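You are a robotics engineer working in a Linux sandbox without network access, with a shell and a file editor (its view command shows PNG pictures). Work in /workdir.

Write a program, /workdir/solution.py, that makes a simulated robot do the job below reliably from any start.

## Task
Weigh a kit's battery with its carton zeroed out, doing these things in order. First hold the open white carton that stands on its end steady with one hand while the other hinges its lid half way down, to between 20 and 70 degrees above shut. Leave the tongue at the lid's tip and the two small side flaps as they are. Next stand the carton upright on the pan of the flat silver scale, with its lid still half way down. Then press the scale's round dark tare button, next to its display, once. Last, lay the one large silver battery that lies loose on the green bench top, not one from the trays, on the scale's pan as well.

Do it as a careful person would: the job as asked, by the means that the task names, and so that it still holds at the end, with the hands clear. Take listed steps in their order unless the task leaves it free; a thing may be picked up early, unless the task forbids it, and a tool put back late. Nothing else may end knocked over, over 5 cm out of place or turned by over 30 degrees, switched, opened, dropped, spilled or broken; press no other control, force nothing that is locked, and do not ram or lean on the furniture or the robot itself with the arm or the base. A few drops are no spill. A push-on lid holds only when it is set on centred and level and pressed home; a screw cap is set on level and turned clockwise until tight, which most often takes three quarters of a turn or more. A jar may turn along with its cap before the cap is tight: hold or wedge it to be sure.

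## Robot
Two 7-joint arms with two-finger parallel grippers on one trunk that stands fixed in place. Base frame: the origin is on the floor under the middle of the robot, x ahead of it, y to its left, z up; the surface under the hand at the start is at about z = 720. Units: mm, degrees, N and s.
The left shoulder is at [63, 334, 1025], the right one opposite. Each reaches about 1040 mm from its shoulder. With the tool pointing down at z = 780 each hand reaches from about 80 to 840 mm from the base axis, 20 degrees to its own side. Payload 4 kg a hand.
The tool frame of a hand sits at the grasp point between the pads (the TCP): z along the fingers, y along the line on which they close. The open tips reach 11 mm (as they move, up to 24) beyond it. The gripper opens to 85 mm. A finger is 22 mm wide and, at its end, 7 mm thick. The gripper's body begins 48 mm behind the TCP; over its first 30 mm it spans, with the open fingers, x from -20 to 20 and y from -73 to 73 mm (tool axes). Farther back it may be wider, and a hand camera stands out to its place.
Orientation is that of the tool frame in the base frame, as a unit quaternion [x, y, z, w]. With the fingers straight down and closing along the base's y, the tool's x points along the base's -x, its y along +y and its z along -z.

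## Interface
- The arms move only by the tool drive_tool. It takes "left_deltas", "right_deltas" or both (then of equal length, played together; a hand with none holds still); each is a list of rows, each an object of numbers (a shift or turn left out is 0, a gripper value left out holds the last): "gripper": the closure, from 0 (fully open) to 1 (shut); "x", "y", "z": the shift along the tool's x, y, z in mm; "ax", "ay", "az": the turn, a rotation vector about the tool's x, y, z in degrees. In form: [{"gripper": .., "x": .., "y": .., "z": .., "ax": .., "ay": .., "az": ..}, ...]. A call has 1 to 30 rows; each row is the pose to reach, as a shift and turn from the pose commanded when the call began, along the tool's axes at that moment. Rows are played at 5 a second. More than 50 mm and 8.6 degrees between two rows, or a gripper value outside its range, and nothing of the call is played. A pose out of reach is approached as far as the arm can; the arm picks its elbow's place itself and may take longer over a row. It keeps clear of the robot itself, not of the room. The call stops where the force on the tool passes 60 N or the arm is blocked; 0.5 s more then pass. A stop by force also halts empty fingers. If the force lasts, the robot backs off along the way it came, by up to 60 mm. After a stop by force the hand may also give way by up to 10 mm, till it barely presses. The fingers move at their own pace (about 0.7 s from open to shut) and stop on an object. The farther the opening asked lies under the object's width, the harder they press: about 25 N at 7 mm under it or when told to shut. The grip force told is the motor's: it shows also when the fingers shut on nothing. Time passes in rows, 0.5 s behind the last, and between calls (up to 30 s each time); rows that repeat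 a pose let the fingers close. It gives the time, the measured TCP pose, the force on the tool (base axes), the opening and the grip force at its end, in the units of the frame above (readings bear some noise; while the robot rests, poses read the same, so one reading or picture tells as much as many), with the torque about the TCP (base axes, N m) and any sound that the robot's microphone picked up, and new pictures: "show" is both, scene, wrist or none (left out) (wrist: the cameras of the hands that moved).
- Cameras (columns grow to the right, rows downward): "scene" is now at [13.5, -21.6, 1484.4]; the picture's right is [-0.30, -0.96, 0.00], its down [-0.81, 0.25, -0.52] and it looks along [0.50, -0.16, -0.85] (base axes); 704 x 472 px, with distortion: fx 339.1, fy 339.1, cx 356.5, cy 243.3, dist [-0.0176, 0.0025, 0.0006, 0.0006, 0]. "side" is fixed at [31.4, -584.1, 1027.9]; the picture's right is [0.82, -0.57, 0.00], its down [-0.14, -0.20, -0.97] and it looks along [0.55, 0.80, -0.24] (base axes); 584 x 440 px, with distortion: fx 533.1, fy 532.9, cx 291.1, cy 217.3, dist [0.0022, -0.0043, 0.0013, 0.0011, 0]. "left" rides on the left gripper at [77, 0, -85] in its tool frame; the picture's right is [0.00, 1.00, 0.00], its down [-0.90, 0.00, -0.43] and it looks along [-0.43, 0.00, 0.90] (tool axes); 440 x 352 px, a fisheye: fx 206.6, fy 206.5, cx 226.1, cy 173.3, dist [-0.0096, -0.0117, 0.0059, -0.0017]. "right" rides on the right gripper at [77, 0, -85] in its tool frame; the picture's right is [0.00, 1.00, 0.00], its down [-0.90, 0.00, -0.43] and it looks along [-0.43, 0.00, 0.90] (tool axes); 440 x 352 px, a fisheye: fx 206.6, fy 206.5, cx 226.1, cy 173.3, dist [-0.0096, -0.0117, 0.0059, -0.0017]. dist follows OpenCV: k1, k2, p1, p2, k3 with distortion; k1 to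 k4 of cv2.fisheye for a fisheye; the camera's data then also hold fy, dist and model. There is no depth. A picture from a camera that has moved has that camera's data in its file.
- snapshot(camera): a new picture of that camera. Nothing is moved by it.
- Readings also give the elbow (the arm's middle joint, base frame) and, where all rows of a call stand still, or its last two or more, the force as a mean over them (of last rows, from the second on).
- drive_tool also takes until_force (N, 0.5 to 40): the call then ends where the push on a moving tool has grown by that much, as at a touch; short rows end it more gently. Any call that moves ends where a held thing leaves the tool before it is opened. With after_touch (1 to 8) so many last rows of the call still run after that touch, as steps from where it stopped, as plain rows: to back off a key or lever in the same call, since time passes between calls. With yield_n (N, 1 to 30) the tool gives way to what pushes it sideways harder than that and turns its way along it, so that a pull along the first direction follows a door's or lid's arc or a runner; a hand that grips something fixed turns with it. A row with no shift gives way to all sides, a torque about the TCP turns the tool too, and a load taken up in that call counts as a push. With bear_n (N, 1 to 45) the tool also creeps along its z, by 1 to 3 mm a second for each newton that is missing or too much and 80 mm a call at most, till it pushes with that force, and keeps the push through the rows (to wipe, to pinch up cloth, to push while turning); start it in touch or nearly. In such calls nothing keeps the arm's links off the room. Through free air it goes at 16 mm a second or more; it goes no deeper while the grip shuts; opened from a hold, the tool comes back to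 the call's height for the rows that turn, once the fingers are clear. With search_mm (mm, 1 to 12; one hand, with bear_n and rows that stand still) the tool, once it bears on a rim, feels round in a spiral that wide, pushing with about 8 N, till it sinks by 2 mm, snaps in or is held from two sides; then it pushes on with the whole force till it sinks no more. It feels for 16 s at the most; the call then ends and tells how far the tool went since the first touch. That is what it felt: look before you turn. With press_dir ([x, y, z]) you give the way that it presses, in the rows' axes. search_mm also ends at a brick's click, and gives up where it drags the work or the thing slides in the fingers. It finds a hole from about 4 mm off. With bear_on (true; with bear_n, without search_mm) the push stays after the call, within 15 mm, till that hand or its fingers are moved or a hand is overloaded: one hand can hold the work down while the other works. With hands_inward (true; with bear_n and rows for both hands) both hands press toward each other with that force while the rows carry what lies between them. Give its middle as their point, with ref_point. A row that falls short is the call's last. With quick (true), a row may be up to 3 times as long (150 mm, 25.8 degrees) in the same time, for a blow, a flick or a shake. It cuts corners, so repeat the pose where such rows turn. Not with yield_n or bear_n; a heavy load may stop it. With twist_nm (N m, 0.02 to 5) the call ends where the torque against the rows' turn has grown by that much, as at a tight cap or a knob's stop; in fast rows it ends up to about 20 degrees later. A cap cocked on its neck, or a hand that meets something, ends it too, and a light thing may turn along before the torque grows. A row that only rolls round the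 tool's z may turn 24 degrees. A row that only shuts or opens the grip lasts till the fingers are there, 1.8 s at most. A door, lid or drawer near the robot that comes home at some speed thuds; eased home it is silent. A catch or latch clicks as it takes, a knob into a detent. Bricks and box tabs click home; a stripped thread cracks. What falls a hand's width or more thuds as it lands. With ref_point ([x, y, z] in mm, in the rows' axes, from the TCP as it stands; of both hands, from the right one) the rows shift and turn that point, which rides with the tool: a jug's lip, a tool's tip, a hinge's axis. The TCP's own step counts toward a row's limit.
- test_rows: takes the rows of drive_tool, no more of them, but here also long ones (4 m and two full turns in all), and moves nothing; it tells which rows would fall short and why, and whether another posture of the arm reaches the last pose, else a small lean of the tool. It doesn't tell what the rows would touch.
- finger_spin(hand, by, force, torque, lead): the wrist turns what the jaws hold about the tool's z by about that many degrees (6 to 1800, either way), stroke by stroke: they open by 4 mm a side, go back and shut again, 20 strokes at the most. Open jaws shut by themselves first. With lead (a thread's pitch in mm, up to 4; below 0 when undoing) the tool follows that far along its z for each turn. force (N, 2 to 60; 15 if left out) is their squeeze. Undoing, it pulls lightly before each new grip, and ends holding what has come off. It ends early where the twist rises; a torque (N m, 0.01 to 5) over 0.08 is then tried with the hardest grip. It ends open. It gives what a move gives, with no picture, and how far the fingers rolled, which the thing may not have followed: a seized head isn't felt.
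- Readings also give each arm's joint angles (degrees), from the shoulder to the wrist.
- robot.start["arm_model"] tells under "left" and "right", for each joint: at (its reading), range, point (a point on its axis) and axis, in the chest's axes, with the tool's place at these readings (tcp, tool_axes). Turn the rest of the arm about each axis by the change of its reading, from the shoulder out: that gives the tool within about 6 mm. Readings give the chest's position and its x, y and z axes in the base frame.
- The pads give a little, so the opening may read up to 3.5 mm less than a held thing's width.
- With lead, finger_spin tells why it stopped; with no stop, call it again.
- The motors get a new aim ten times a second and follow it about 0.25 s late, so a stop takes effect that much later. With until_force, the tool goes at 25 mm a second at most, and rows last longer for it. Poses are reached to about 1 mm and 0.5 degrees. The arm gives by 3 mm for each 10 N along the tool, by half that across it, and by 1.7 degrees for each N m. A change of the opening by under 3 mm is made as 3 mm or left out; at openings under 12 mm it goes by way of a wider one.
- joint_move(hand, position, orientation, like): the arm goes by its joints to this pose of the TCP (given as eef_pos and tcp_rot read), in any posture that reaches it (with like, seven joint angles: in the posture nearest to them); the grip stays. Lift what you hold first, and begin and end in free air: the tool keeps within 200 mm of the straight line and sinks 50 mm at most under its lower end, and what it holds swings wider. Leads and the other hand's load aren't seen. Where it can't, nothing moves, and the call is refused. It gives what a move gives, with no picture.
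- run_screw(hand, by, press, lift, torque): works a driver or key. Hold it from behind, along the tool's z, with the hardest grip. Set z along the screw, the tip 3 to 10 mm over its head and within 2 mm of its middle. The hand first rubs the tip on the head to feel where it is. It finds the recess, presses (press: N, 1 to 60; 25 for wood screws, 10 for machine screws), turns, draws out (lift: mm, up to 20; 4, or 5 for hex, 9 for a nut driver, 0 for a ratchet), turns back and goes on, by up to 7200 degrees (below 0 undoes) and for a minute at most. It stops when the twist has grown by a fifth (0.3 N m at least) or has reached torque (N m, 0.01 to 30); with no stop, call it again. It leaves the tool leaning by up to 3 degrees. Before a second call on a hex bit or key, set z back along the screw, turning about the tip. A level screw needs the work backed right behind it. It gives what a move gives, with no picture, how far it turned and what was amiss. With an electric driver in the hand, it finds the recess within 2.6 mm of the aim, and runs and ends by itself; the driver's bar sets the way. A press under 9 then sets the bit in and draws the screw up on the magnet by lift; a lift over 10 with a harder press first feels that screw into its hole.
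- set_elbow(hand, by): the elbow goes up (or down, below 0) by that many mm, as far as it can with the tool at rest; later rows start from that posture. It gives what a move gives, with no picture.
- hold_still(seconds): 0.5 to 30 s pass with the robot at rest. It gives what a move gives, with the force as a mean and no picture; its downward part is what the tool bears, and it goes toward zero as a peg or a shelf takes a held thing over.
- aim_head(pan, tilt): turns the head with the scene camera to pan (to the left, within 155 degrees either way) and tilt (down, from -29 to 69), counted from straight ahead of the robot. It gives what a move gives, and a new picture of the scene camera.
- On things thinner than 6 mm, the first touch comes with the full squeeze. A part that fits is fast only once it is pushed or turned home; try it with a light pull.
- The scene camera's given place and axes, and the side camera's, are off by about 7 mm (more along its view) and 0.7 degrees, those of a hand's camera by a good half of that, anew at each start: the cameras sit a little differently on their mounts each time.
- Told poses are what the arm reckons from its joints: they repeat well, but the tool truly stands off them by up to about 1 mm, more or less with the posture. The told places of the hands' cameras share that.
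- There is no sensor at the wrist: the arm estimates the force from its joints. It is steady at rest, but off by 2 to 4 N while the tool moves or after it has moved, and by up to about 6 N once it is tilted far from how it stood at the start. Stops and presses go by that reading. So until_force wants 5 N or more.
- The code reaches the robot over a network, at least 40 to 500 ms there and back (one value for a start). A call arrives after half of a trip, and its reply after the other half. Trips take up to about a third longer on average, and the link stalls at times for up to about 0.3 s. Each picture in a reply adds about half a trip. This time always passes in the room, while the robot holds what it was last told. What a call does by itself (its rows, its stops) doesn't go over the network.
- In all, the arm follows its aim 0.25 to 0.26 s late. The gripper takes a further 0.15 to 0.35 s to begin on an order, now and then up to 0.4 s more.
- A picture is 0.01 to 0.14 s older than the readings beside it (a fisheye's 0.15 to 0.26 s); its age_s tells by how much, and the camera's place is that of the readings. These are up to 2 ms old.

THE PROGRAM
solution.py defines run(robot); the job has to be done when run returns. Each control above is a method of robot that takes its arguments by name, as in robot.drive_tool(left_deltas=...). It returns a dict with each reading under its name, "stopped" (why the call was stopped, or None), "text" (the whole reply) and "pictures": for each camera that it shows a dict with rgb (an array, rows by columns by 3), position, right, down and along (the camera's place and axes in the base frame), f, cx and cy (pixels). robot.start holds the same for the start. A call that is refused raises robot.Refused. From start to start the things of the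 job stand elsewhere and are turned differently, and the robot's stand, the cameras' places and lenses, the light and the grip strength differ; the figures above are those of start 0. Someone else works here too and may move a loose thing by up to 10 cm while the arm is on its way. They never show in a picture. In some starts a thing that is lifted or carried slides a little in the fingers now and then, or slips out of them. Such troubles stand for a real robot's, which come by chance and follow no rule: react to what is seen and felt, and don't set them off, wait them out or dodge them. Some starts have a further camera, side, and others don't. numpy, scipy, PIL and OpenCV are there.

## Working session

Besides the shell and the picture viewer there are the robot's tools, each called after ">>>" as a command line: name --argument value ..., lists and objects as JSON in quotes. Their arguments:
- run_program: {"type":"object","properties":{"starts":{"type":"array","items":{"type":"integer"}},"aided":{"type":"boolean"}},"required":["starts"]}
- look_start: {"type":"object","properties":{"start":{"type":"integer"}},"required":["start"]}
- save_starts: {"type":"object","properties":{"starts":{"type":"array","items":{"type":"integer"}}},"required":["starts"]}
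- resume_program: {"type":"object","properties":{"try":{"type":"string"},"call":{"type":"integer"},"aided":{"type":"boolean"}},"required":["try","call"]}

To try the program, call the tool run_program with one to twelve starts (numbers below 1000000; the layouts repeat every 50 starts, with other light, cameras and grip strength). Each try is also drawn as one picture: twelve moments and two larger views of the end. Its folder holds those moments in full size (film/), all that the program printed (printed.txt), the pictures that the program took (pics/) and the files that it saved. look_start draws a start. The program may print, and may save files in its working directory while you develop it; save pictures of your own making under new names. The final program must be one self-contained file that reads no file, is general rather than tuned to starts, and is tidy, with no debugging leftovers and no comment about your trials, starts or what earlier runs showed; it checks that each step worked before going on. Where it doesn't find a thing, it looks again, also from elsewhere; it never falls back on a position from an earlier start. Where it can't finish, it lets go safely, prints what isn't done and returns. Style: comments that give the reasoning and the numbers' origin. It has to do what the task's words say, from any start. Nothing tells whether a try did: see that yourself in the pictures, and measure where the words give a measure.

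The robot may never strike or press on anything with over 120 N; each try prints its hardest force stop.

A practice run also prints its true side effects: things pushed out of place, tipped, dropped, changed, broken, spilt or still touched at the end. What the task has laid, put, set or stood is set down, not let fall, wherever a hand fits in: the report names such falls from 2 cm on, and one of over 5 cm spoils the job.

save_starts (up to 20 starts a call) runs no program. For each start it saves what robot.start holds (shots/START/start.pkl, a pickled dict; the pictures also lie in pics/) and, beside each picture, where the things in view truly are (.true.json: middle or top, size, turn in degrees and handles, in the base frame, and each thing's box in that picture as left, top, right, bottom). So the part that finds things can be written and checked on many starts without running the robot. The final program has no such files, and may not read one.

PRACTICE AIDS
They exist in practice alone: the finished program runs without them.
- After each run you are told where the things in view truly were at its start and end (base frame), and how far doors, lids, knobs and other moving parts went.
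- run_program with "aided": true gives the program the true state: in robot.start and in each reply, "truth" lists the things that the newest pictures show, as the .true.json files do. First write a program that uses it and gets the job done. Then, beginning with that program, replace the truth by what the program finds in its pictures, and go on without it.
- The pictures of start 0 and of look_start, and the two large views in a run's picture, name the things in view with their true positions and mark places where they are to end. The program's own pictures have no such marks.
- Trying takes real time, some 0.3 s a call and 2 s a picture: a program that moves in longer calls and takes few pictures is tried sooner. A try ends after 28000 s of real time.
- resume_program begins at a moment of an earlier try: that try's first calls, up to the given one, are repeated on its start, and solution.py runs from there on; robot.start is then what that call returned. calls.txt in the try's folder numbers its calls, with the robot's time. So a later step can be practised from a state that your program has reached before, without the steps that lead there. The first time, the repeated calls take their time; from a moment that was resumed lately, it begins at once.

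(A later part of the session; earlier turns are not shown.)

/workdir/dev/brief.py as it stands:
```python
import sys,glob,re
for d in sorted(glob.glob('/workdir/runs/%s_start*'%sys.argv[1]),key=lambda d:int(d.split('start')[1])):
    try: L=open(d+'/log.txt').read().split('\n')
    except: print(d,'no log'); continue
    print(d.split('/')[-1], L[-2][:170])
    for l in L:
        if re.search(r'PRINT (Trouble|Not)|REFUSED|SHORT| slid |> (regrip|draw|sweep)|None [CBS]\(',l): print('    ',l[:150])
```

>>> run_program --starts '[9,13,14,15,16,17,18,19,20,3]' --aided true

```text
start 9: the program ran to its end; ended at 206 s after 166 calls; force stops 0; side effects: none; picture: runs/014_start9/film.png
truly, at the start (base frame, mm): bar-marked carton middle [488.0, 154.0, 769.0], turned 128.0 degrees; bar-marked carton lid middle [476.0, 144.0, 827.0], turned to 118.0 degrees (shut 0.0, open 150.0); packing scale pan top [668.0, 180.0, 738.0], turned -90.0 degrees; packing scale tare button middle [564.0, 125.0, 739.0], slid to -0.0 (shut 0.0, open 2.0); large battery middle [366.0, -2.0, 724.0], turned -29.0 degrees; kit tub lid middle [610.0, -285.0, 826.0], turned 90.0 degrees; bar-marked carton plain-side flap middle [467.0, 178.0, 824.0], turned to 100.0 degrees (shut 0.0, open 120.0); rubber stamp middle [580.0, 20.0, 759.0], turned 95.0 degrees; ink pad middle [630.0, -100.0, 728.0], turned 90.0 degrees; clear kit tub middle [610.0, -285.0, 770.0], turned 90.0 degrees; sealed kit carton middle [580.0, 400.0, 731.0], turned 170.0 degrees; bar-marked carton seam-side flap middle [506.0, 127.0, 824.0], turned to 100.0 degrees (shut 0.0, open 120.0); bar-marked carton tongue middle [470.0, 140.0, 841.0], turned to 106.0 degrees (shut 18.0, open 108.0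); sealed kit carton middle [570.0, 530.0, 731.0], turned -175.0 degrees; packing scale middle [650.0, 180.0, 729.0], turned -90.0 degrees; lot card middle [800.0, -100.0, 720.0], turned 99.0 degrees
truly, at the end (base frame, mm): bar-marked carton middle [696.0, 218.0, 787.0], turned 23.0 degrees; bar-marked carton lid middle [694.0, 222.0, 843.0], turned to 45.9 degrees (shut 0.0, open 150.0); packing scale pan top [668.0, 180.0, 738.0], turned -90.0 degrees; packing scale tare button middle [564.0, 125.0, 739.0], slid to -0.0 (shut 0.0, open 2.0); large battery middle [629.0, 170.0, 742.0], turned 90.0 degrees; kit tub lid middle [610.0, -285.0, 826.0], turned 90.0 degrees; clear kit tub middle [610.0, -285.0, 770.0], turned 90.0 degrees; sealed kit carton middle [580.0, 400.0, 731.0], turned 170.0 degrees; bar-marked carton seam-side flap middle [666.0, 207.0, 842.0], turned to 99.3 degrees (shut 0.0, open 120.0); bar-marked carton tongue middle [699.0, 211.0, 854.0], turned to 106.1 degrees (shut 18.0, open 108.0); bar-marked carton plain-side flap middle [725.0, 232.0, 842.0], turned to 99.3 degrees (shut 0.0, open 120.0); sealed kit carton middle [570.0, 530.0, 731.0], turned -175.0 degrees; ink pad middle [630.0, -100.0, 728.0], turned 90.0 degrees; packing scale middle [650.0, 180.0, 729.0], turned -90.0 degrees; rubber stamp middle [580.0, 20.0, 759.0], turned 95.0 degrees; tester power switch middle [405.0, 697.0, 768.0], slid to -0.0 (shut 0.0, open 12.0)
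truly, parts that move: bar-marked carton lid turns from 0 (shut) to 150 (open) degrees: 118 at the start, 44.5 to 118 on the way, 45.9 at the end; packing scale tare button slides from 0 (shut) to 2 (open) mm: -0 at the start, -0 to -0 on the way, -0 at the end; bar-marked carton plain-side flap turns from 0 (shut) to 120 (open) degrees: 100 at the start, 99.3 to 100 on the way, 99.3 at the end; bar-marked carton seam-side flap turns from 0 (shut) to 120 (open) degrees: 100 at the start, 99.3 to 100 on the way, 99.3 at the end; bar-marked carton tongue turns from 18 (shut) to 108 (open) degrees: 106 at the start, 106 to 106.1 on the way, 106.1 at the end; tester power switch slides from 0 (shut) to 12 (open) mm: -0 at the start, -0 to -0 on the way, -0 at the end; test key slides from 0 (shut) to 4 (open) mm: -0 at the start, -0 to -0 on the way, -0 at the end
Done: the carton stands on the pan with its lid at about 44 degrees, the scale is tared and the battery lies on the pan.

start 13: the program ran to its end; ended at 248 s after 182 calls; force stops 0; side effects: none; picture: runs/014_start13/film.png
truly, at the start (base frame, mm): bar-marked carton middle [370.0, 100.0, 769.0], turned 90.0 degrees; bar-marked carton lid middle [354.0, 100.0, 827.0], turned to 118.0 degrees (shut 0.0, open 150.0); packing scale pan top [618.0, 130.0, 738.0], turned -90.0 degrees; packing scale tare button middle [514.0, 75.0, 739.0], slid to -0.0 (shut 0.0, open 2.0); large battery middle [424.0, 35.0, 724.0], turned 109.0 degrees; bar-marked carton seam-side flap middle [368.0, 68.0, 824.0], turned to 100.0 degrees (shut 0.0, open 120.0); bar-marked carton tongue middle [347.0, 100.0, 841.0], turned to 106.0 degrees (shut 18.0, open 108.0); bar-marked carton plain-side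 flap middle [368.0, 132.0, 824.0], turned to 100.0 degrees (shut 0.0, open 120.0); rubber stamp middle [530.0, -30.0, 759.0], turned 95.0 degrees; sealed kit carton middle [530.0, 350.0, 731.0], turned 170.0 degrees; packing scale middle [600.0, 130.0, 729.0], turned -90.0 degrees; sealed kit carton middle [520.0, 480.0, 731.0], turned -175.0 degrees; ink pad middle [580.0, -150.0, 728.0], turned 90.0 degrees; kit tub lid middle [560.0, -335.0, 826.0], turned 90.0 degrees; black parts bag middle [718.0, 431.0, 742.0]; clear kit tub middle [560.0, -335.0, 770.0], turned 90.0 degrees
truly, at the end (base frame, mm): bar-marked carton middle [648.0, 156.0, 787.0], turned 121.0 degrees; bar-marked carton lid middle [645.0, 155.0, 843.0], turned to 41.6 degrees (shut 0.0, open 150.0); packing scale pan top [618.0, 130.0, 738.0], turned -90.0 degrees; packing scale tare button middle [514.0, 75.0, 739.0], slid to -0.0 (shut 0.0, open 2.0); large battery middle [605.0, 82.0, 742.0], turned 0.0 degrees; kit tub lid middle [560.0, -335.0, 826.0], turned 90.0 degrees; sealed kit carton middle [530.0, 350.0, 731.0], turned 170.0 degrees; clear kit tub middle [560.0, -335.0, 770.0], turned 90.0 degrees; sealed kit carton middle [520.0, 480.0, 731.0], turned -175.0 degrees; bar-marked carton tongue middle [655.0, 161.0, 853.0], turned to 106.1 degrees (shut 18.0, open 108.0); ink pad middle [580.0, -150.0, 728.0], turned 90.0 degrees; rubber stamp middle [530.0, -30.0, 759.0], turned 95.0 degrees; packing scale middle [600.0, 130.0, 729.0], turned -90.0 degrees; tester power switch middle [355.0, 647.0, 768.0], slid to -0.0 (shut 0.0, open 12.0); black parts bag middle [718.0, 431.0, 742.0]; test key middle [354.0, 702.0, 765.0], slid to -0.0 (shut 0.0, open 4.0)
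truly, parts that move: bar-marked carton lid turns from 0 (shut) to 150 (open) degrees: 118 at the start, 40 to 118 on the way, 41.6 at the end; packing scale tare button slides from 0 (shut) to 2 (open) mm: -0 at the start, -0 to -0 on the way, -0 at the end; bar-marked carton seam-side flap turns from 0 (shut) to 120 (open) degrees: 100 at the start, 99.3 to 100 on the way, 99.3 at the end; bar-marked carton tongue turns from 18 (shut) to 108 (open) degrees: 106 at the start, 106 to 106.1 on the way, 106.1 at the end; bar-marked carton plain-side flap turns from 0 (shut) to 120 (open) degrees: 100 at the start, 99.3 to 100 on the way, 99.3 at the end; tester power switch slides from 0 (shut) to 12 (open) mm: -0 at the start, -0 to -0 on the way, -0 at the end; test key slides from 0 (shut) to 4 (open) mm: -0 at the start, -0 to -0 on the way, -0 at the end
Done: the carton stands on the pan with its lid at about 40 degrees, the scale is tared and the battery lies on the pan.

start 14: the program ran to its end; ended at 264 s after 186 calls; force stops 0; side effects: none; picture: runs/014_start14/film.png
truly, at the start (base frame, mm): bar-marked carton middle [381.0, 97.0, 769.0], turned -144.0 degrees; bar-marked carton lid middle [390.0, 84.0, 827.0], turned to 118.0 degrees (shut 0.0, open 150.0); packing scale pan top [618.0, 180.0, 738.0], turned -90.0 degrees; packing scale tare button middle [514.0, 125.0, 739.0], slid to -0.0 (shut 0.0, open 2.0); large battery middle [222.0, 52.0, 724.0], turned 121.0 degrees; sealed kit carton middle [530.0, 400.0, 731.0], turned 170.0 degrees; bar-marked carton tongue middle [394.0, 78.0, 841.0], turned to 106.0 degrees (shut 18.0, open 108.0); kit tub lid middle [560.0, -285.0, 826.0], turned 90.0 degrees;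 rubber stamp middle [530.0, 20.0, 759.0], turned 95.0 degrees; bar-marked carton seam-side flap middle [408.0, 114.0, 824.0], turned to 100.0 degrees (shut 0.0, open 120.0); ink pad middle [580.0, -100.0, 728.0], turned 90.0 degrees; bar-marked carton plain-side flap middle [356.0, 77.0, 824.0], turned to 100.0 degrees (shut 0.0, open 120.0); packing scale middle [600.0, 180.0, 729.0], turned -90.0 degrees; sealed kit carton middle [520.0, 530.0, 731.0], turned -175.0 degrees; clear kit tub middle [560.0, -285.0, 770.0], turned 90.0 degrees; black parts bag middle [718.0, 481.0, 742.0]
truly, at the end (base frame, mm): bar-marked carton middle [648.0, 204.0, 787.0], turned -129.0 degrees; bar-marked carton lid middle [651.0, 202.0, 843.0], turned to 44.5 degrees (shut 0.0, open 150.0); packing scale pan top [618.0, 180.0, 738.0], turned -90.0 degrees; packing scale tare button middle [514.0, 125.0, 739.0], slid to -0.0 (shut 0.0, open 2.0); large battery middle [589.0, 165.0, 742.0], turned 75.0 degrees; kit tub lid middle [560.0, -285.0, 826.0], turned 90.0 degrees; clear kit tub middle [560.0, -285.0, 770.0], turned 90.0 degrees; sealed kit carton middle [530.0, 400.0, 731.0], turned 170.0 degrees; bar-marked carton tongue middle [643.0, 209.0, 854.0], turned to 106.1 degrees (shut 18.0, open 108.0); bar-marked carton plain-side flap middle [630.0, 178.0, 842.0], turned to 99.3 degrees (shut 0.0, open 120.0); sealed kit carton middle [520.0, 530.0, 731.0], turned -175.0 degrees; ink pad middle [580.0, -100.0, 728.0], turned 90.0 degrees; packing scale middle [600.0, 180.0, 729.0], turned -90.0 degrees; rubber stamp middle [530.0, 20.0, 759.0], turned 95.0 degrees; tape dispenser middle [740.0, -290.0, 756.0], turned 114.0 degrees; black parts bag middle [718.0, 481.0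, 742.0]
truly, parts that move: bar-marked carton lid turns from 0 (shut) to 150 (open) degrees: 118 at the start, 42.9 to 118 on the way, 44.5 at the end; packing scale tare button slides from 0 (shut) to 2 (open) mm: -0 at the start, -0 to -0 on the way, -0 at the end; bar-marked carton tongue turns from 18 (shut) to 108 (open) degrees: 106 at the start, 106 to 106.1 on the way, 106.1 at the end; bar-marked carton seam-side flap turns from 0 (shut) to 120 (open) degrees: 100 at the start, 99.3 to 100 on the way, 99.3 at the end; bar-marked carton plain-side flap turns from 0 (shut) to 120 (open) degrees: 100 at the start, 99.3 to 100 on the way, 99.3 at the end; tester power switch slides from 0 (shut) to 12 (open) mm: -0 at the start, -0 to -0 on the way, -0 at the end; test key slides from 0 (shut) to 4 (open) mm: -0 at the start, -0 to -0 on the way, -0 at the end
Done: the carton stands on the pan with its lid at about 44 degrees, the scale is tared and the battery lies on the pan.

start 15: the program ran to its end; ended at 327 s after 203 calls; force stops 0; side effects: none; picture: runs/014_start15/film.png
truly, at the start (base frame, mm): bar-marked carton middle [373.0, 37.0, 769.0], turned 79.0 degrees; bar-marked carton lid middle [358.0, 40.0, 827.0], turned to 118.0 degrees (shut 0.0, open 150.0); packing scale pan top [618.0, 130.0, 738.0], turned -90.0 degrees; packing scale tare button middle [514.0, 75.0, 739.0], slid to -0.0 (shut 0.0, open 2.0); large battery middle [279.0, -187.0, 724.0], turned 110.0 degrees; bar-marked carton plain-side flap middle [377.0, 69.0, 824.0], turned to 100.0 degrees (shut 0.0, open 120.0); bar-marked carton seam-side flap middle [365.0, 6.0, 824.0], turned to 100.0 degrees (shut 0.0, open 120.0); bar-marked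 carton tongue middle [351.0, 41.0, 841.0], turned to 106.0 degrees (shut 18.0, open 108.0); packing scale middle [600.0, 130.0, 729.0], turned -90.0 degrees; sealed kit carton middle [530.0, 350.0, 731.0], turned 170.0 degrees; rubber stamp middle [530.0, -30.0, 759.0], turned 95.0 degrees; kit tub lid middle [560.0, -335.0, 826.0], turned 90.0 degrees; ink pad middle [580.0, -150.0, 728.0], turned 90.0 degrees; clear kit tub middle [560.0, -335.0, 770.0], turned 90.0 degrees; sealed kit carton middle [520.0, 480.0, 731.0], turned -175.0 degrees; black parts bag middle [718.0, 431.0, 742.0]
truly, at the end (base frame, mm): bar-marked carton middle [650.0, 154.0, 787.0], turned 121.0 degrees; bar-marked carton lid middle [647.0, 152.0, 843.0], turned to 45.6 degrees (shut 0.0, open 150.0); packing scale pan top [618.0, 130.0, 738.0], turned -90.0 degrees; packing scale tare button middle [514.0, 75.0, 739.0], slid to -0.0 (shut 0.0, open 2.0); large battery middle [608.0, 79.0, 742.0], turned 1.0 degrees; kit tub lid middle [560.0, -335.0, 826.0], turned 90.0 degrees; sealed kit carton middle [530.0, 350.0, 731.0], turned 170.0 degrees; clear kit tub middle [560.0, -335.0, 770.0], turned 90.0 degrees; bar-marked carton plain-side flap middle [632.0, 180.0, 842.0], turned to 99.1 degrees (shut 0.0, open 120.0); sealed kit carton middle [520.0, 480.0, 731.0], turned -175.0 degrees; bar-marked carton tongue middle [656.0, 158.0, 854.0], turned to 106.2 degrees (shut 18.0, open 108.0); ink pad middle [580.0, -150.0, 728.0], turned 90.0 degrees; rubber stamp middle [530.0, -30.0, 759.0], turned 95.0 degrees; bar-marked carton seam-side flap middle [665.0, 126.0, 842.0], turned to 99.1 degrees (shut 0.0, open 120.0); packing scale middle [600.0, 130.0, 729.0], turned -90.0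 degrees; tester power switch middle [355.0, 647.0, 768.0], slid to -0.0 (shut 0.0, open 12.0)
truly, parts that move: bar-marked carton lid turns from 0 (shut) to 150 (open) degrees: 118 at the start, 43.3 to 118 on the way, 45.6 at the end; packing scale tare button slides from 0 (shut) to 2 (open) mm: -0 at the start, -0 to -0 on the way, -0 at the end; bar-marked carton plain-side flap turns from 0 (shut) to 120 (open) degrees: 100 at the start, 99.1 to 100 on the way, 99.1 at the end; bar-marked carton seam-side flap turns from 0 (shut) to 120 (open) degrees: 100 at the start, 99.1 to 100 on the way, 99.1 at the end; bar-marked carton tongue turns from 18 (shut) to 108 (open) degrees: 106 at the start, 106 to 106.2 on the way, 106.2 at the end; tester power switch slides from 0 (shut) to 12 (open) mm: -0 at the start, -0 to -0 on the way, -0 at the end; test key slides from 0 (shut) to 4 (open) mm: -0 at the start, -0 to -0 on the way, -0 at the end; ring-marked carton seam-side flap turns from 0 (shut) to 120 (open) degrees: 92 at the start, 92 to 92 on the way, 92 at the end
Trouble: the battery has slid in the fingers.
Done: the carton stands on the pan with its lid at about 46 degrees, the scale is tared and the battery lies on the pan.

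start 16: the program ran to its end; ended at 360 s after 207 calls; force stops 0; side effects: none; picture: runs/014_start16/film.png
truly, at the start (base frame, mm): bar-marked carton middle [360.0, -11.0, 769.0], turned -162.0 degrees; bar-marked carton lid middle [365.0, -26.0, 827.0], turned to 118.0 degrees (shut 0.0, open 150.0); packing scale pan top [618.0, 130.0, 738.0], turned -90.0 degrees; packing scale tare button middle [514.0, 75.0, 739.0], slid to -0.0 (shut 0.0, open 2.0); large battery middle [420.0, -208.0, 724.0], turned 112.0 degrees; sealed kit carton middle [530.0, 350.0, 731.0], turned 170.0 degrees; kit tub lid middle [560.0, -335.0, 826.0], turned 90.0 degrees; bar-marked carton tongue middle [367.0, -33.0, 841.0], turned to 106.0 degrees (shut 18.0, open 108.0); bar-marked carton seam-side flap middle [391.0, -3.0, 824.0], turned to 100.0 degrees (shut 0.0, open 120.0); packing scale middle [600.0, 130.0, 729.0], turned -90.0 degrees; bar-marked carton plain-side flap middle [330.0, -23.0, 824.0], turned to 100.0 degrees (shut 0.0, open 120.0); rubber stamp middle [530.0, -30.0, 759.0], turned 95.0 degrees; sealed kit carton middle [520.0, 480.0, 731.0], turned -175.0 degrees; ink pad middle [580.0, -150.0, 728.0], turned 90.0 degrees; clear kit tub middle [560.0, -335.0, 770.0], turned 90.0 degrees; black parts bag middle [718.0, 431.0, 742.0]
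truly, at the end (base frame, mm): bar-marked carton middle [644.0, 158.0, 787.0], turned -132.0 degrees; bar-marked carton lid middle [648.0, 155.0, 843.0], turned to 49.1 degrees (shut 0.0, open 150.0); packing scale pan top [618.0, 130.0, 738.0], turned -90.0 degrees; packing scale tare button middle [514.0, 75.0, 739.0], slid to -0.0 (shut 0.0, open 2.0); large battery middle [568.0, 111.0, 742.0], turned 90.0 degrees; bar-marked carton tongue middle [640.0, 162.0, 855.0], turned to 106.1 degrees (shut 18.0, open 108.0); bar-marked carton seam-side flap middle [667.0, 181.0, 842.0], turned to 99.3 degrees (shut 0.0, open 120.0); bar-marked carton plain-side flap middle [624.0, 133.0, 842.0], turned to 99.3 degrees (shut 0.0, open 120.0); kit tub lid middle [560.0, -335.0, 826.0], turned 90.0 degrees; sealed kit carton middle [530.0, 350.0, 731.0], turned 170.0 degrees; ink pad middle [580.0, -150.0, 728.0], turned 90.0 degrees; clear kit tub middle [560.0, -335.0, 770.0], turned 90.0 degrees; rubber stamp middle [530.0, -30.0, 759.0], turned 95.0 degrees; packing scale middle [600.0, 130.0, 729.0], turned -90.0 degrees; sealed kit carton middle [520.0, 480.0, 731.0], turned -175.0 degrees; black parts bag middle [718.0, 431.0, 742.0]
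truly, parts that move: bar-marked carton lid turns from 0 (shut) to 150 (open) degrees: 118 at the start, 47.5 to 118 on the way, 49.1 at the end; packing scale tare button slides from 0 (shut) to 2 (open) mm: -0 at the start, -0 to -0 on the way, -0 at the end; bar-marked carton tongue turns from 18 (shut) to 108 (open) degrees: 106 at the start, 106 to 106.1 on the way, 106.1 at the end; bar-marked carton seam-side flap turns from 0 (shut) to 120 (open) degrees: 100 at the start, 99.3 to 100 on the way, 99.3 at the end; bar-marked carton plain-side flap turns from 0 (shut) to 120 (open) degrees: 100 at the start, 99.3 to 100 on the way, 99.3 at the end; tester power switch slides from 0 (shut) to 12 (open) mm: -0 at the start, -0 to -0 on the way, -0 at the end; test key slides from 0 (shut) to 4 (open) mm: -0 at the start, -0 to -0 on the way, -0 at the end
Trouble: the battery is not where it was.
Trouble: the battery slipped out of the fingers.
Done: the carton stands on the pan with its lid at about 48 degrees, the scale is tared and the battery lies on the pan.

start 17: the program ran to its end; ended at 207 s after 161 calls; force stops 0; side effects: none; picture: runs/014_start17/film.png
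truly, at the start (base frame, mm): bar-marked carton middle [483.0, 152.0, 769.0], turned -155.0 degrees; bar-marked carton lid middle [490.0, 138.0, 827.0], turned to 118.0 degrees (shut 0.0, open 150.0); packing scale pan top [668.0, 180.0, 738.0], turned -90.0 degrees; packing scale tare button middle [564.0, 125.0, 739.0], slid to -0.0 (shut 0.0, open 2.0); large battery middle [328.0, -161.0, 724.0], turned -109.0 degrees; bar-marked carton seam-side flap middle [513.0, 164.0, 824.0], turned to 100.0 degrees (shut 0.0, open 120.0); bar-marked carton tongue middle [493.0, 131.0, 841.0], turned to 106.0 degrees (shut 18.0, open 108.0); sealed kit carton middle [580.0, 400.0, 731.0], turned 170.0 degrees; bar-marked carton plain-side flap middle [455.0, 137.0, 824.0], turned to 100.0 degrees (shut 0.0, open 120.0); sealed kit carton middle [570.0, 530.0, 731.0], turned -175.0 degrees; packing scale middle [650.0, 180.0, 729.0], turned -90.0 degrees; kit tub lid middle [610.0, -285.0, 826.0], turned 90.0 degrees; rubber stamp middle [580.0, 20.0, 759.0], turned 95.0 degrees; black parts bag middle [768.0, 481.0, 742.0]; ink pad middle [630.0, -100.0, 728.0], turned 90.0 degrees; clear kit tub middle [610.0, -285.0, 770.0], turned 90.0 degrees
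truly, at the end (base frame, mm): bar-marked carton middle [705.0, 204.0, 787.0], turned -128.0 degrees; bar-marked carton lid middle [707.0, 202.0, 841.0], turned to 33.0 degrees (shut 0.0, open 150.0); packing scale pan top [668.0, 180.0, 738.0], turned -90.0 degrees; packing scale tare button middle [564.0, 125.0, 739.0], slid to -0.0 (shut 0.0, open 2.0); large battery middle [666.0, 131.0, 742.0], turned 0.0 degrees; kit tub lid middle [610.0, -285.0, 826.0], turned 90.0 degrees; clear kit tub middle [610.0, -285.0, 770.0], turned 90.0 degrees; sealed kit carton middle [580.0, 400.0, 731.0], turned 170.0 degrees; bar-marked carton tongue middle [697.0, 210.0, 850.0], turned to 106.1 degrees (shut 18.0, open 108.0); sealed kit carton middle [570.0, 530.0, 731.0], turned -175.0 degrees; ink pad middle [630.0, -100.0, 728.0], turned 90.0 degrees; packing scale middle [650.0, 180.0, 729.0], turned -90.0 degrees; rubber stamp middle [580.0, 20.0, 759.0], turned 95.0 degrees; tester power switch middle [405.0, 697.0, 768.0], slid to -0.0 (shut 0.0, open 12.0)
truly, parts that move: bar-marked carton lid turns from 0 (shut) to 150 (open) degrees: 118 at the start, 31.1 to 118 on the way, 33 at the end; packing scale tare button slides from 0 (shut) to 2 (open) mm: -0 at the start, -0 to -0 on the way, -0 at the end; bar-marked carton seam-side flap turns from 0 (shut) to 120 (open) degrees: 100 at the start, 99.4 to 100 on the way, 99.4 at the end; bar-marked carton tongue turns from 18 (shut) to 108 (open) degrees: 106 at the start, 106 to 106.1 on the way, 106.1 at the end; bar-marked carton plain-side flap turns from 0 (shut) to 120 (open) degrees: 100 at the start, 99.4 to 100 on the way, 99.4 at the end; tester power switch slides from 0 (shut) to 12 (open) mm: -0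 at the start, -0 to -0 on the way, -0 at the end
Done: the carton stands on the pan with its lid at about 30 degrees, the scale is tared and the battery lies on the pan.

start 18: the program ran to its end; ended at 278 s after 177 calls; force stops 0; side effects: none; picture: runs/014_start18/film.png
truly, at the start (base frame, mm): bar-marked carton middle [440.0, 62.0, 769.0], turned 1.0 degrees; bar-marked carton lid middle [440.0, 78.0, 827.0], turned to 118.0 degrees (shut 0.0, open 150.0); packing scale pan top [618.0, 80.0, 738.0], turned -90.0 degrees; packing scale tare button middle [514.0, 25.0, 739.0], slid to -0.0 (shut 0.0, open 2.0); large battery middle [233.0, -220.0, 724.0], turned 31.0 degrees; sealed kit carton middle [530.0, 300.0, 731.0], turned 170.0 degrees; sealed kit carton middle [520.0, 430.0, 731.0], turned -175.0 degrees; bar-marked carton tongue middle [440.0, 85.0, 841.0], turned to 106.0 degrees (shut 18.0, open 108.0); bar-marked carton seam-side flap middle [408.0, 64.0, 824.0], turned to 100.0 degrees (shut 0.0, open 120.0); bar-marked carton plain-side flap middle [472.0, 64.0, 824.0], turned to 100.0 degrees (shut 0.0, open 120.0); black parts bag middle [718.0, 381.0, 742.0]; rubber stamp middle [530.0, -80.0, 759.0], turned 95.0 degrees; packing scale middle [600.0, 80.0, 729.0], turned -90.0 degrees; kit tub lid middle [560.0, -385.0, 826.0], turned 90.0 degrees; ink pad middle [580.0, -200.0, 728.0], turned 90.0 degrees; small screwdriver middle [705.0, 556.0, 727.0], turned -7.0 degrees
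truly, at the end (base frame, mm): bar-marked carton middle [639.0, 120.0, 787.0], turned -15.0 degrees; bar-marked carton lid middle [640.0, 123.0, 843.0], turned to 43.4 degrees (shut 0.0, open 150.0); packing scale pan top [618.0, 80.0, 738.0], turned -90.0 degrees; packing scale tare button middle [514.0, 25.0, 739.0], slid to -0.0 (shut 0.0, open 2.0); large battery middle [576.0, 67.0, 742.0], turned 90.0 degrees; kit tub lid middle [560.0, -385.0, 826.0], turned 90.0 degrees; sealed kit carton middle [530.0, 300.0, 731.0], turned 170.0 degrees; sealed kit carton middle [520.0, 430.0, 731.0], turned -175.0 degrees; rubber stamp middle [530.0, -80.0, 759.0], turned 95.0 degrees; clear kit tub middle [560.0, -385.0, 770.0], turned 90.0 degrees; bar-marked carton seam-side flap middle [609.0, 130.0, 842.0], turned to 99.4 degrees (shut 0.0, open 120.0); ink pad middle [580.0, -200.0, 728.0], turned 90.0 degrees; bar-marked carton tongue middle [637.0, 112.0, 854.0], turned to 106.1 degrees (shut 18.0, open 108.0); tester power switch middle [355.0, 597.0, 768.0], slid to -0.0 (shut 0.0, open 12.0); bar-marked carton plain-side flap middle [671.0, 113.0, 842.0], turned to 99.4 degrees (shut 0.0, open 120.0); test key middle [354.0, 652.0, 765.0], slid to -0.0 (shut 0.0, open 4.0)
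truly, parts that move: bar-marked carton lid turns from 0 (shut) to 150 (open) degrees: 118 at the start, 42 to 118 on the way, 43.4 at the end; packing scale tare button slides from 0 (shut) to 2 (open) mm: -0 at the start, -0 to -0 on the way, -0 at the end; bar-marked carton tongue turns from 18 (shut) to 108 (open) degrees: 106 at the start, 106 to 106.1 on the way, 106.1 at the end; bar-marked carton seam-side flap turns from 0 (shut) to 120 (open) degrees: 100 at the start, 99.4 to 100 on the way, 99.4 at the end; bar-marked carton plain-side flap turns from 0 (shut) to 120 (open) degrees: 100 at the start, 99.4 to 100 on the way, 99.4 at the end; tester power switch slides from 0 (shut) to 12 (open) mm: -0 at the start, -0 to -0 on the way, -0 at the end; test key slides from 0 (shut) to 4 (open) mm: -0 at the start, -0 to -0 on the way, -0 at the end; add key slides from 0 (shut) to 4 (open) mm: -0 at the start, -0 to -0 on the way, -0 at the end
Done: the carton stands on the pan with its lid at about 41 degrees, the scale is tared and the battery lies on the pan.

start 19: the program ran to its end; ended at 217 s after 150 calls; force stops 0; side effects: none; picture: runs/014_start19/film.png
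truly, at the start (base frame, mm): bar-marked carton middle [498.0, 203.0, 769.0], turned 79.0 degrees; bar-marked carton lid middle [483.0, 206.0, 827.0], turned to 118.0 degrees (shut 0.0, open 150.0); packing scale pan top [718.0, 230.0, 738.0], turned -90.0 degrees; packing scale tare button middle [614.0, 175.0, 739.0], slid to -0.0 (shut 0.0, open 2.0); large battery middle [351.0, -197.0, 724.0], turned -108.0 degrees; bar-marked carton tongue middle [476.0, 207.0, 841.0], turned to 106.0 degrees (shut 18.0, open 108.0); bar-marked carton plain-side flap middle [502.0, 235.0, 824.0], turned to 100.0 degrees (shut 0.0, open 120.0); bar-marked carton seam-side flap middle [490.0, 172.0, 824.0], turned to 100.0 degrees (shut 0.0, open 120.0); kit tub lid middle [660.0, -235.0, 826.0], turned 90.0 degrees; rubber stamp middle [630.0, 70.0, 759.0], turned 95.0 degrees; clear kit tub middle [660.0, -235.0, 770.0], turned 90.0 degrees; ink pad middle [680.0, -50.0, 728.0], turned 90.0 degrees; sealed kit carton middle [630.0, 450.0, 731.0], turned 170.0 degrees; packing scale middle [700.0, 230.0, 729.0], turned -90.0 degrees
truly, at the end (base frame, mm): bar-marked carton middle [746.0, 254.0, 787.0], turned 124.0 degrees; bar-marked carton lid middle [743.0, 252.0, 843.0], turned to 46.6 degrees (shut 0.0, open 150.0); packing scale pan top [718.0, 230.0, 738.0], turned -90.0 degrees; packing scale tare button middle [614.0, 175.0, 739.0], slid to -0.0 (shut 0.0, open 2.0); large battery middle [701.0, 179.0, 742.0], turned -1.0 degrees; kit tub lid middle [660.0, -235.0, 826.0], turned 90.0 degrees; clear kit tub middle [660.0, -235.0, 770.0], turned 90.0 degrees; bar-marked carton plain-side flap middle [727.0, 279.0, 842.0], turned to 99.3 degrees (shut 0.0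, open 120.0); sealed kit carton middle [630.0, 450.0, 731.0], turned 170.0 degrees; bar-marked carton tongue middle [752.0, 258.0, 855.0], turned to 106.1 degrees (shut 18.0, open 108.0); bar-marked carton seam-side flap middle [762.0, 226.0, 842.0], turned to 99.3 degrees (shut 0.0, open 120.0); packing scale middle [700.0, 230.0, 729.0], turned -90.0 degrees; rubber stamp middle [630.0, 70.0, 759.0], turned 95.0 degrees; sealed kit carton middle [620.0, 580.0, 731.0], turned -175.0 degrees; ink pad middle [680.0, -50.0, 728.0], turned 90.0 degrees
truly, parts that move: bar-marked carton lid turns from 0 (shut) to 150 (open) degrees: 118 at the start, 45.4 to 118 on the way, 46.6 at the end; packing scale tare button slides from 0 (shut) to 2 (open) mm: -0 at the start, -0 to -0 on the way, -0 at the end; bar-marked carton tongue turns from 18 (shut) to 108 (open) degrees: 106 at the start, 106 to 106.1 on the way, 106.1 at the end; bar-marked carton plain-side flap turns from 0 (shut) to 120 (open) degrees: 100 at the start, 99.3 to 100 on the way, 99.3 at the end; bar-marked carton seam-side flap turns from 0 (shut) to 120 (open) degrees: 100 at the start, 99.3 to 100 on the way, 99.3 at the end
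Done: the carton stands on the pan with its lid at about 46 degrees, the scale is tared and the battery lies on the pan.

start 20: the program ran to its end; ended at 383 s after 227 calls; force stops 0; side effects: none; picture: runs/014_start20/film.png
truly, at the start (base frame, mm): bar-marked carton middle [384.0, 20.0, 769.0], turned 116.0 degrees; bar-marked carton lid middle [370.0, 13.0, 827.0], turned to 118.0 degrees (shut 0.0, open 150.0); packing scale pan top [618.0, 130.0, 738.0], turned -90.0 degrees; packing scale tare button middle [514.0, 75.0, 739.0], slid to -0.0 (shut 0.0, open 2.0); large battery middle [330.0, -115.0, 724.0], turned -92.0 degrees; kit tub lid middle [560.0, -335.0, 826.0], turned 90.0 degrees; bar-marked carton seam-side flap middle [396.0, -10.0, 824.0], turned to 100.0 degrees (shut 0.0, open 120.0); bar-marked carton tongue middle [363.0, 10.0, 841.0], turned to 106.0 degrees (shut 18.0, open 108.0); rubber stamp middle [530.0, -30.0, 759.0], turned 95.0 degrees; ink pad middle [580.0, -150.0, 728.0], turned 90.0 degrees; clear kit tub middle [560.0, -335.0, 770.0], turned 90.0 degrees; bar-marked carton plain-side flap middle [368.0, 48.0, 824.0], turned to 100.0 degrees (shut 0.0, open 120.0); sealed kit carton middle [530.0, 350.0, 731.0], turned 170.0 degrees; lot card middle [750.0, -150.0, 720.0], turned 99.0 degrees; parts scoop middle [720.0, -15.0, 741.0], turned -175.0 degrees; sealed kit carton middle [520.0, 480.0, 731.0], turned -175.0 degrees
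truly, at the end (base frame, mm): bar-marked carton middle [659.0, 154.0, 787.0], turned 101.0 degrees; bar-marked carton lid middle [655.0, 153.0, 843.0], turned to 45.1 degrees (shut 0.0, open 150.0); packing scale pan top [618.0, 130.0, 738.0], turned -90.0 degrees; packing scale tare button middle [514.0, 75.0, 739.0], slid to -0.0 (shut 0.0, open 2.0); large battery middle [603.0, 80.0, 742.0], turned 0.0 degrees; bar-marked carton plain-side flap middle [651.0, 185.0, 842.0], turned to 99.1 degrees (shut 0.0, open 120.0); bar-marked carton tongue middle [666.0, 155.0, 854.0], turned to 106.2 degrees (shut 18.0, open 108.0); kit tub lid middle [560.0, -335.0, 826.0], turned 90.0 degrees; sealed kit carton middle [530.0, 350.0, 731.0], turned 170.0 degrees; ink pad middle [580.0, -150.0, 728.0], turned 90.0 degrees; clear kit tub middle [560.0, -335.0, 770.0], turned 90.0 degrees; rubber stamp middle [530.0, -30.0, 759.0], turned 95.0 degrees; packing scale middle [600.0, 130.0, 729.0], turned -90.0 degrees; sealed kit carton middle [520.0, 480.0, 731.0], turned -175.0 degrees; black parts bag middle [718.0, 431.0, 742.0]; lot card middle [750.0, -150.0, 720.0], turned 99.0 degrees
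truly, parts that move: bar-marked carton lid turns from 0 (shut) to 150 (open) degrees: 118 at the start, 43 to 118 on the way, 45.1 at the end; packing scale tare button slides from 0 (shut) to 2 (open) mm: -0 at the start, -0 to -0 on the way, -0 at the end; bar-marked carton seam-side flap turns from 0 (shut) to 120 (open) degrees: 100 at the start, 99.1 to 100 on the way, 99.1 at the end; bar-marked carton tongue turns from 18 (shut) to 108 (open) degrees: 106 at the start, 106 to 106.2 on the way, 106.2 at the end; bar-marked carton plain-side flap turns from 0 (shut) to 120 (open) degrees: 100 at the start, 99.1 to 100 on the way, 99.1 at the end; tester power switch slides from 0 (shut) to 12 (open) mm: -0 at the start, -0 to -0 on the way, -0 at the end; test key slides from 0 (shut) to 4 (open) mm: -0 at the start, -0 to -0 on the way, -0 at the end; add key slides from 0 (shut) to 4 (open) mm: -0 at the start, -0 to -0 on the way, -0 at the end
Trouble: the battery has slid in the fingers.
Trouble: the battery is not where it was.
Done: the carton stands on the pan with its lid at about 44 degrees, the scale is tared and the battery lies on the pan.

start 3: the program ran to its end; ended at 275 s after 173 calls; force stops 0; side effects: none; picture: runs/014_start3/film.png
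truly, at the start (base frame, mm): bar-marked carton middle [438.0, 10.0, 769.0], turned -159.0 degrees; bar-marked carton lid middle [444.0, -4.0, 827.0], turned to 118.0 degrees (shut 0.0, open 150.0); packing scale pan top [618.0, 130.0, 738.0], turned -90.0 degrees; packing scale tare button middle [514.0, 75.0, 739.0], slid to -0.0 (shut 0.0, open 2.0); large battery middle [429.0, -215.0, 724.0], turned -75.0 degrees; bar-marked carton tongue middle [446.0, -11.0, 841.0], turned to 106.0 degrees (shut 18.0, open 108.0); bar-marked carton seam-side flap middle [469.0, 20.0, 824.0], turned to 100.0 degrees (shut 0.0, open 120.0); bar-marked carton plain-side flap middle [409.0, -3.0, 824.0], turned to 100.0 degrees (shut 0.0, open 120.0); kit tub lid middle [560.0, -335.0, 826.0], turned 90.0 degrees; rubber stamp middle [530.0, -30.0, 759.0], turned 95.0 degrees; ink pad middle [580.0, -150.0, 728.0], turned 90.0 degrees; clear kit tub middle [560.0, -335.0, 770.0], turned 90.0 degrees; packing scale middle [600.0, 130.0, 729.0], turned -90.0 degrees; sealed kit carton middle [530.0, 350.0, 731.0], turned 170.0 degrees; parts scoop middle [720.0, -15.0, 741.0], turned -175.0 degrees; lot card middle [750.0, -150.0, 720.0], turned 99.0 degrees
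truly, at the end (base frame, mm): bar-marked carton middle [643.0, 163.0, 787.0], turned -143.0 degrees; bar-marked carton lid middle [645.0, 159.0, 844.0], turned to 49.9 degrees (shut 0.0, open 150.0); packing scale pan top [618.0, 130.0, 738.0], turned -90.0 degrees; packing scale tare button middle [514.0, 75.0, 739.0], slid to -0.0 (shut 0.0, open 2.0); large battery middle [571.0, 114.0, 742.0], turned 91.0 degrees; kit tub lid middle [560.0, -335.0, 826.0], turned 90.0 degrees; sealed kit carton middle [530.0, 350.0, 731.0], turned 170.0 degrees; clear kit tub middle [560.0, -335.0, 770.0], turned 90.0 degrees; bar-marked carton tongue middle [639.0, 167.0, 856.0], turned to 106.1 degrees (shut 18.0, open 108.0); sealed kit carton middle [520.0, 480.0, 731.0], turned -175.0 degrees; bar-marked carton seam-side flap middle [670.0, 180.0, 842.0], turned to 99.3 degrees (shut 0.0, open 120.0); ink pad middle [580.0, -150.0, 728.0], turned 90.0 degrees; rubber stamp middle [530.0, -30.0, 759.0], turned 95.0 degrees; packing scale middle [600.0, 130.0, 729.0], turned -90.0 degrees; tester power switch middle [355.0, 647.0, 768.0], slid to -0.0 (shut 0.0, open 12.0); black parts bag middle [718.0, 431.0, 742.0]
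truly, parts that move: bar-marked carton lid turns from 0 (shut) to 150 (open) degrees: 118 at the start, 48.5 to 118 on the way, 49.9 at the end; packing scale tare button slides from 0 (shut) to 2 (open) mm: -0 at the start, -0 to -0 on the way, -0 at the end; bar-marked carton tongue turns from 18 (shut) to 108 (open) degrees: 106 at the start, 106 to 106.1 on the way, 106.1 at the end; bar-marked carton seam-side flap turns from 0 (shut) to 120 (open) degrees: 100 at the start, 99.3 to 100 on the way, 99.3 at the end; bar-marked carton plain-side flap turns from 0 (shut) to 120 (open) degrees: 100 at the start, 99.3 to 100 on the way, 99.3 at the end; tester power switch slides from 0 (shut) to 12 (open) mm: -0 at the start, -0 to -0 on the way, -0 at the end; test key slides from 0 (shut) to 4 (open) mm: -0 at the start, -0 to -0 on the way, -0 at the end; add key slides from 0 (shut) to 4 (open) mm: -0 at the start, -0 to -0 on the way, -0 at the end
Trouble: the battery is not where it was.
Done: the carton stands on the pan with its lid at about 48 degrees, the scale is tared and the battery lies on the pan.
```

```bash
cd /workdir; python dev/brief.py 014
```

```text
014_start3   274 END C(643 163 738 y-143 t0) B(571 98 738 y91 t0) S(600 130 720 y0 t0) lid 50 closest (18, 'rubber stamp', 'left', 96)
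       160 > draw_cell_out
       185 PRINT Trouble: the battery is not where it was.
014_start9   205 END C(696 218 738 y23 t0) B(629 154 738 y90 t0) S(650 180 720 y0 t0) lid 46 closest (-7, 'rubber stamp', 'right', 33)
014_start13   247 END C(648 156 738 y121 t0) B(589 82 738 y0 t0) S(600 130 720 y0 t0) lid 42 closest (26, 'rubber stamp', 'left', 135)
       150 > draw_cell_out
014_start14   263 END C(648 204 738 y-129 t0) B(585 150 738 y75 t0) S(600 180 720 y0 t0) lid 44 closest (14, 'rubber stamp', 'left', 94)
       156 > draw_cell_out
014_start15   326 END C(650 154 738 y121 t0) B(592 79 738 y1 t0) S(600 130 720 y0 t0) lid 46 closest (27, 'parts scoop', 'left', 312)
       112 slid #24 (606 159 743 y106 t1) 0.66 exp (605 159 748 y106 t0) C(606 160 746 y106 t0) S(600 130 720 y0 t0)
       221 slid #49 (401 121 747 y9 t5) 0.71 exp (399 121 753 y9 t0) B(398 120 750 y9 t0)
       221 PRINT Trouble: the battery has slid in the fingers.
014_start16   359 END C(644 158 738 y-132 t0) B(568 95 738 y90 t0) S(600 130 720 y0 t0) lid 49 closest (19, 'rubber stamp', 'left', 100)
       165 > draw_cell_out
       192 PRINT Trouble: the battery is not where it was.
       257 PRINT Trouble: the battery slipped out of the fingers.
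014_start17   206 END C(705 204 738 y-128 t0) B(650 131 738 y0 t0) S(650 180 720 y0 t0) lid 33 closest (26, 'rubber stamp', 'left', 128)
        85 slid #19 (624 183 744 y-128 t3) 0.67 exp (621 185 748 y-128 t0) C(623 184 745 y-128 t4) S(650 180 720 y0 t0)
       187 slid #47 (644 132 759 y0 t7) 0.53 exp (647 132 753 y0 t0) B(646 132 753 y1 t0)
014_start18   278 END C(639 120 738 y-15 t0) B(576 51 738 y90 t0) S(600 80 720 y0 t0) lid 43 closest (27, 'rubber stamp', 'right', 140)
       153 > draw_cell_out
014_start19   217 END C(746 254 738 y124 t0) B(685 179 738 y-1 t0) S(700 230 720 y0 t0) lid 47 closest (28, 'rubber stamp', 'left', 136)
014_start20   382 END C(659 154 738 y101 t0) B(587 80 738 y0 t0) S(600 130 720 y0 t0) lid 45 closest (27, 'rubber stamp', 'right', 103)
       229 slid #48 (402 143 745 y47 t8) 0.58 exp (400 141 753 y47 t0) B(398 138 753 y47 t0)
       229 PRINT Trouble: the battery has slid in the fingers.
       264 > draw_cell_out
       292 PRINT Trouble: the battery is not where it was.
```

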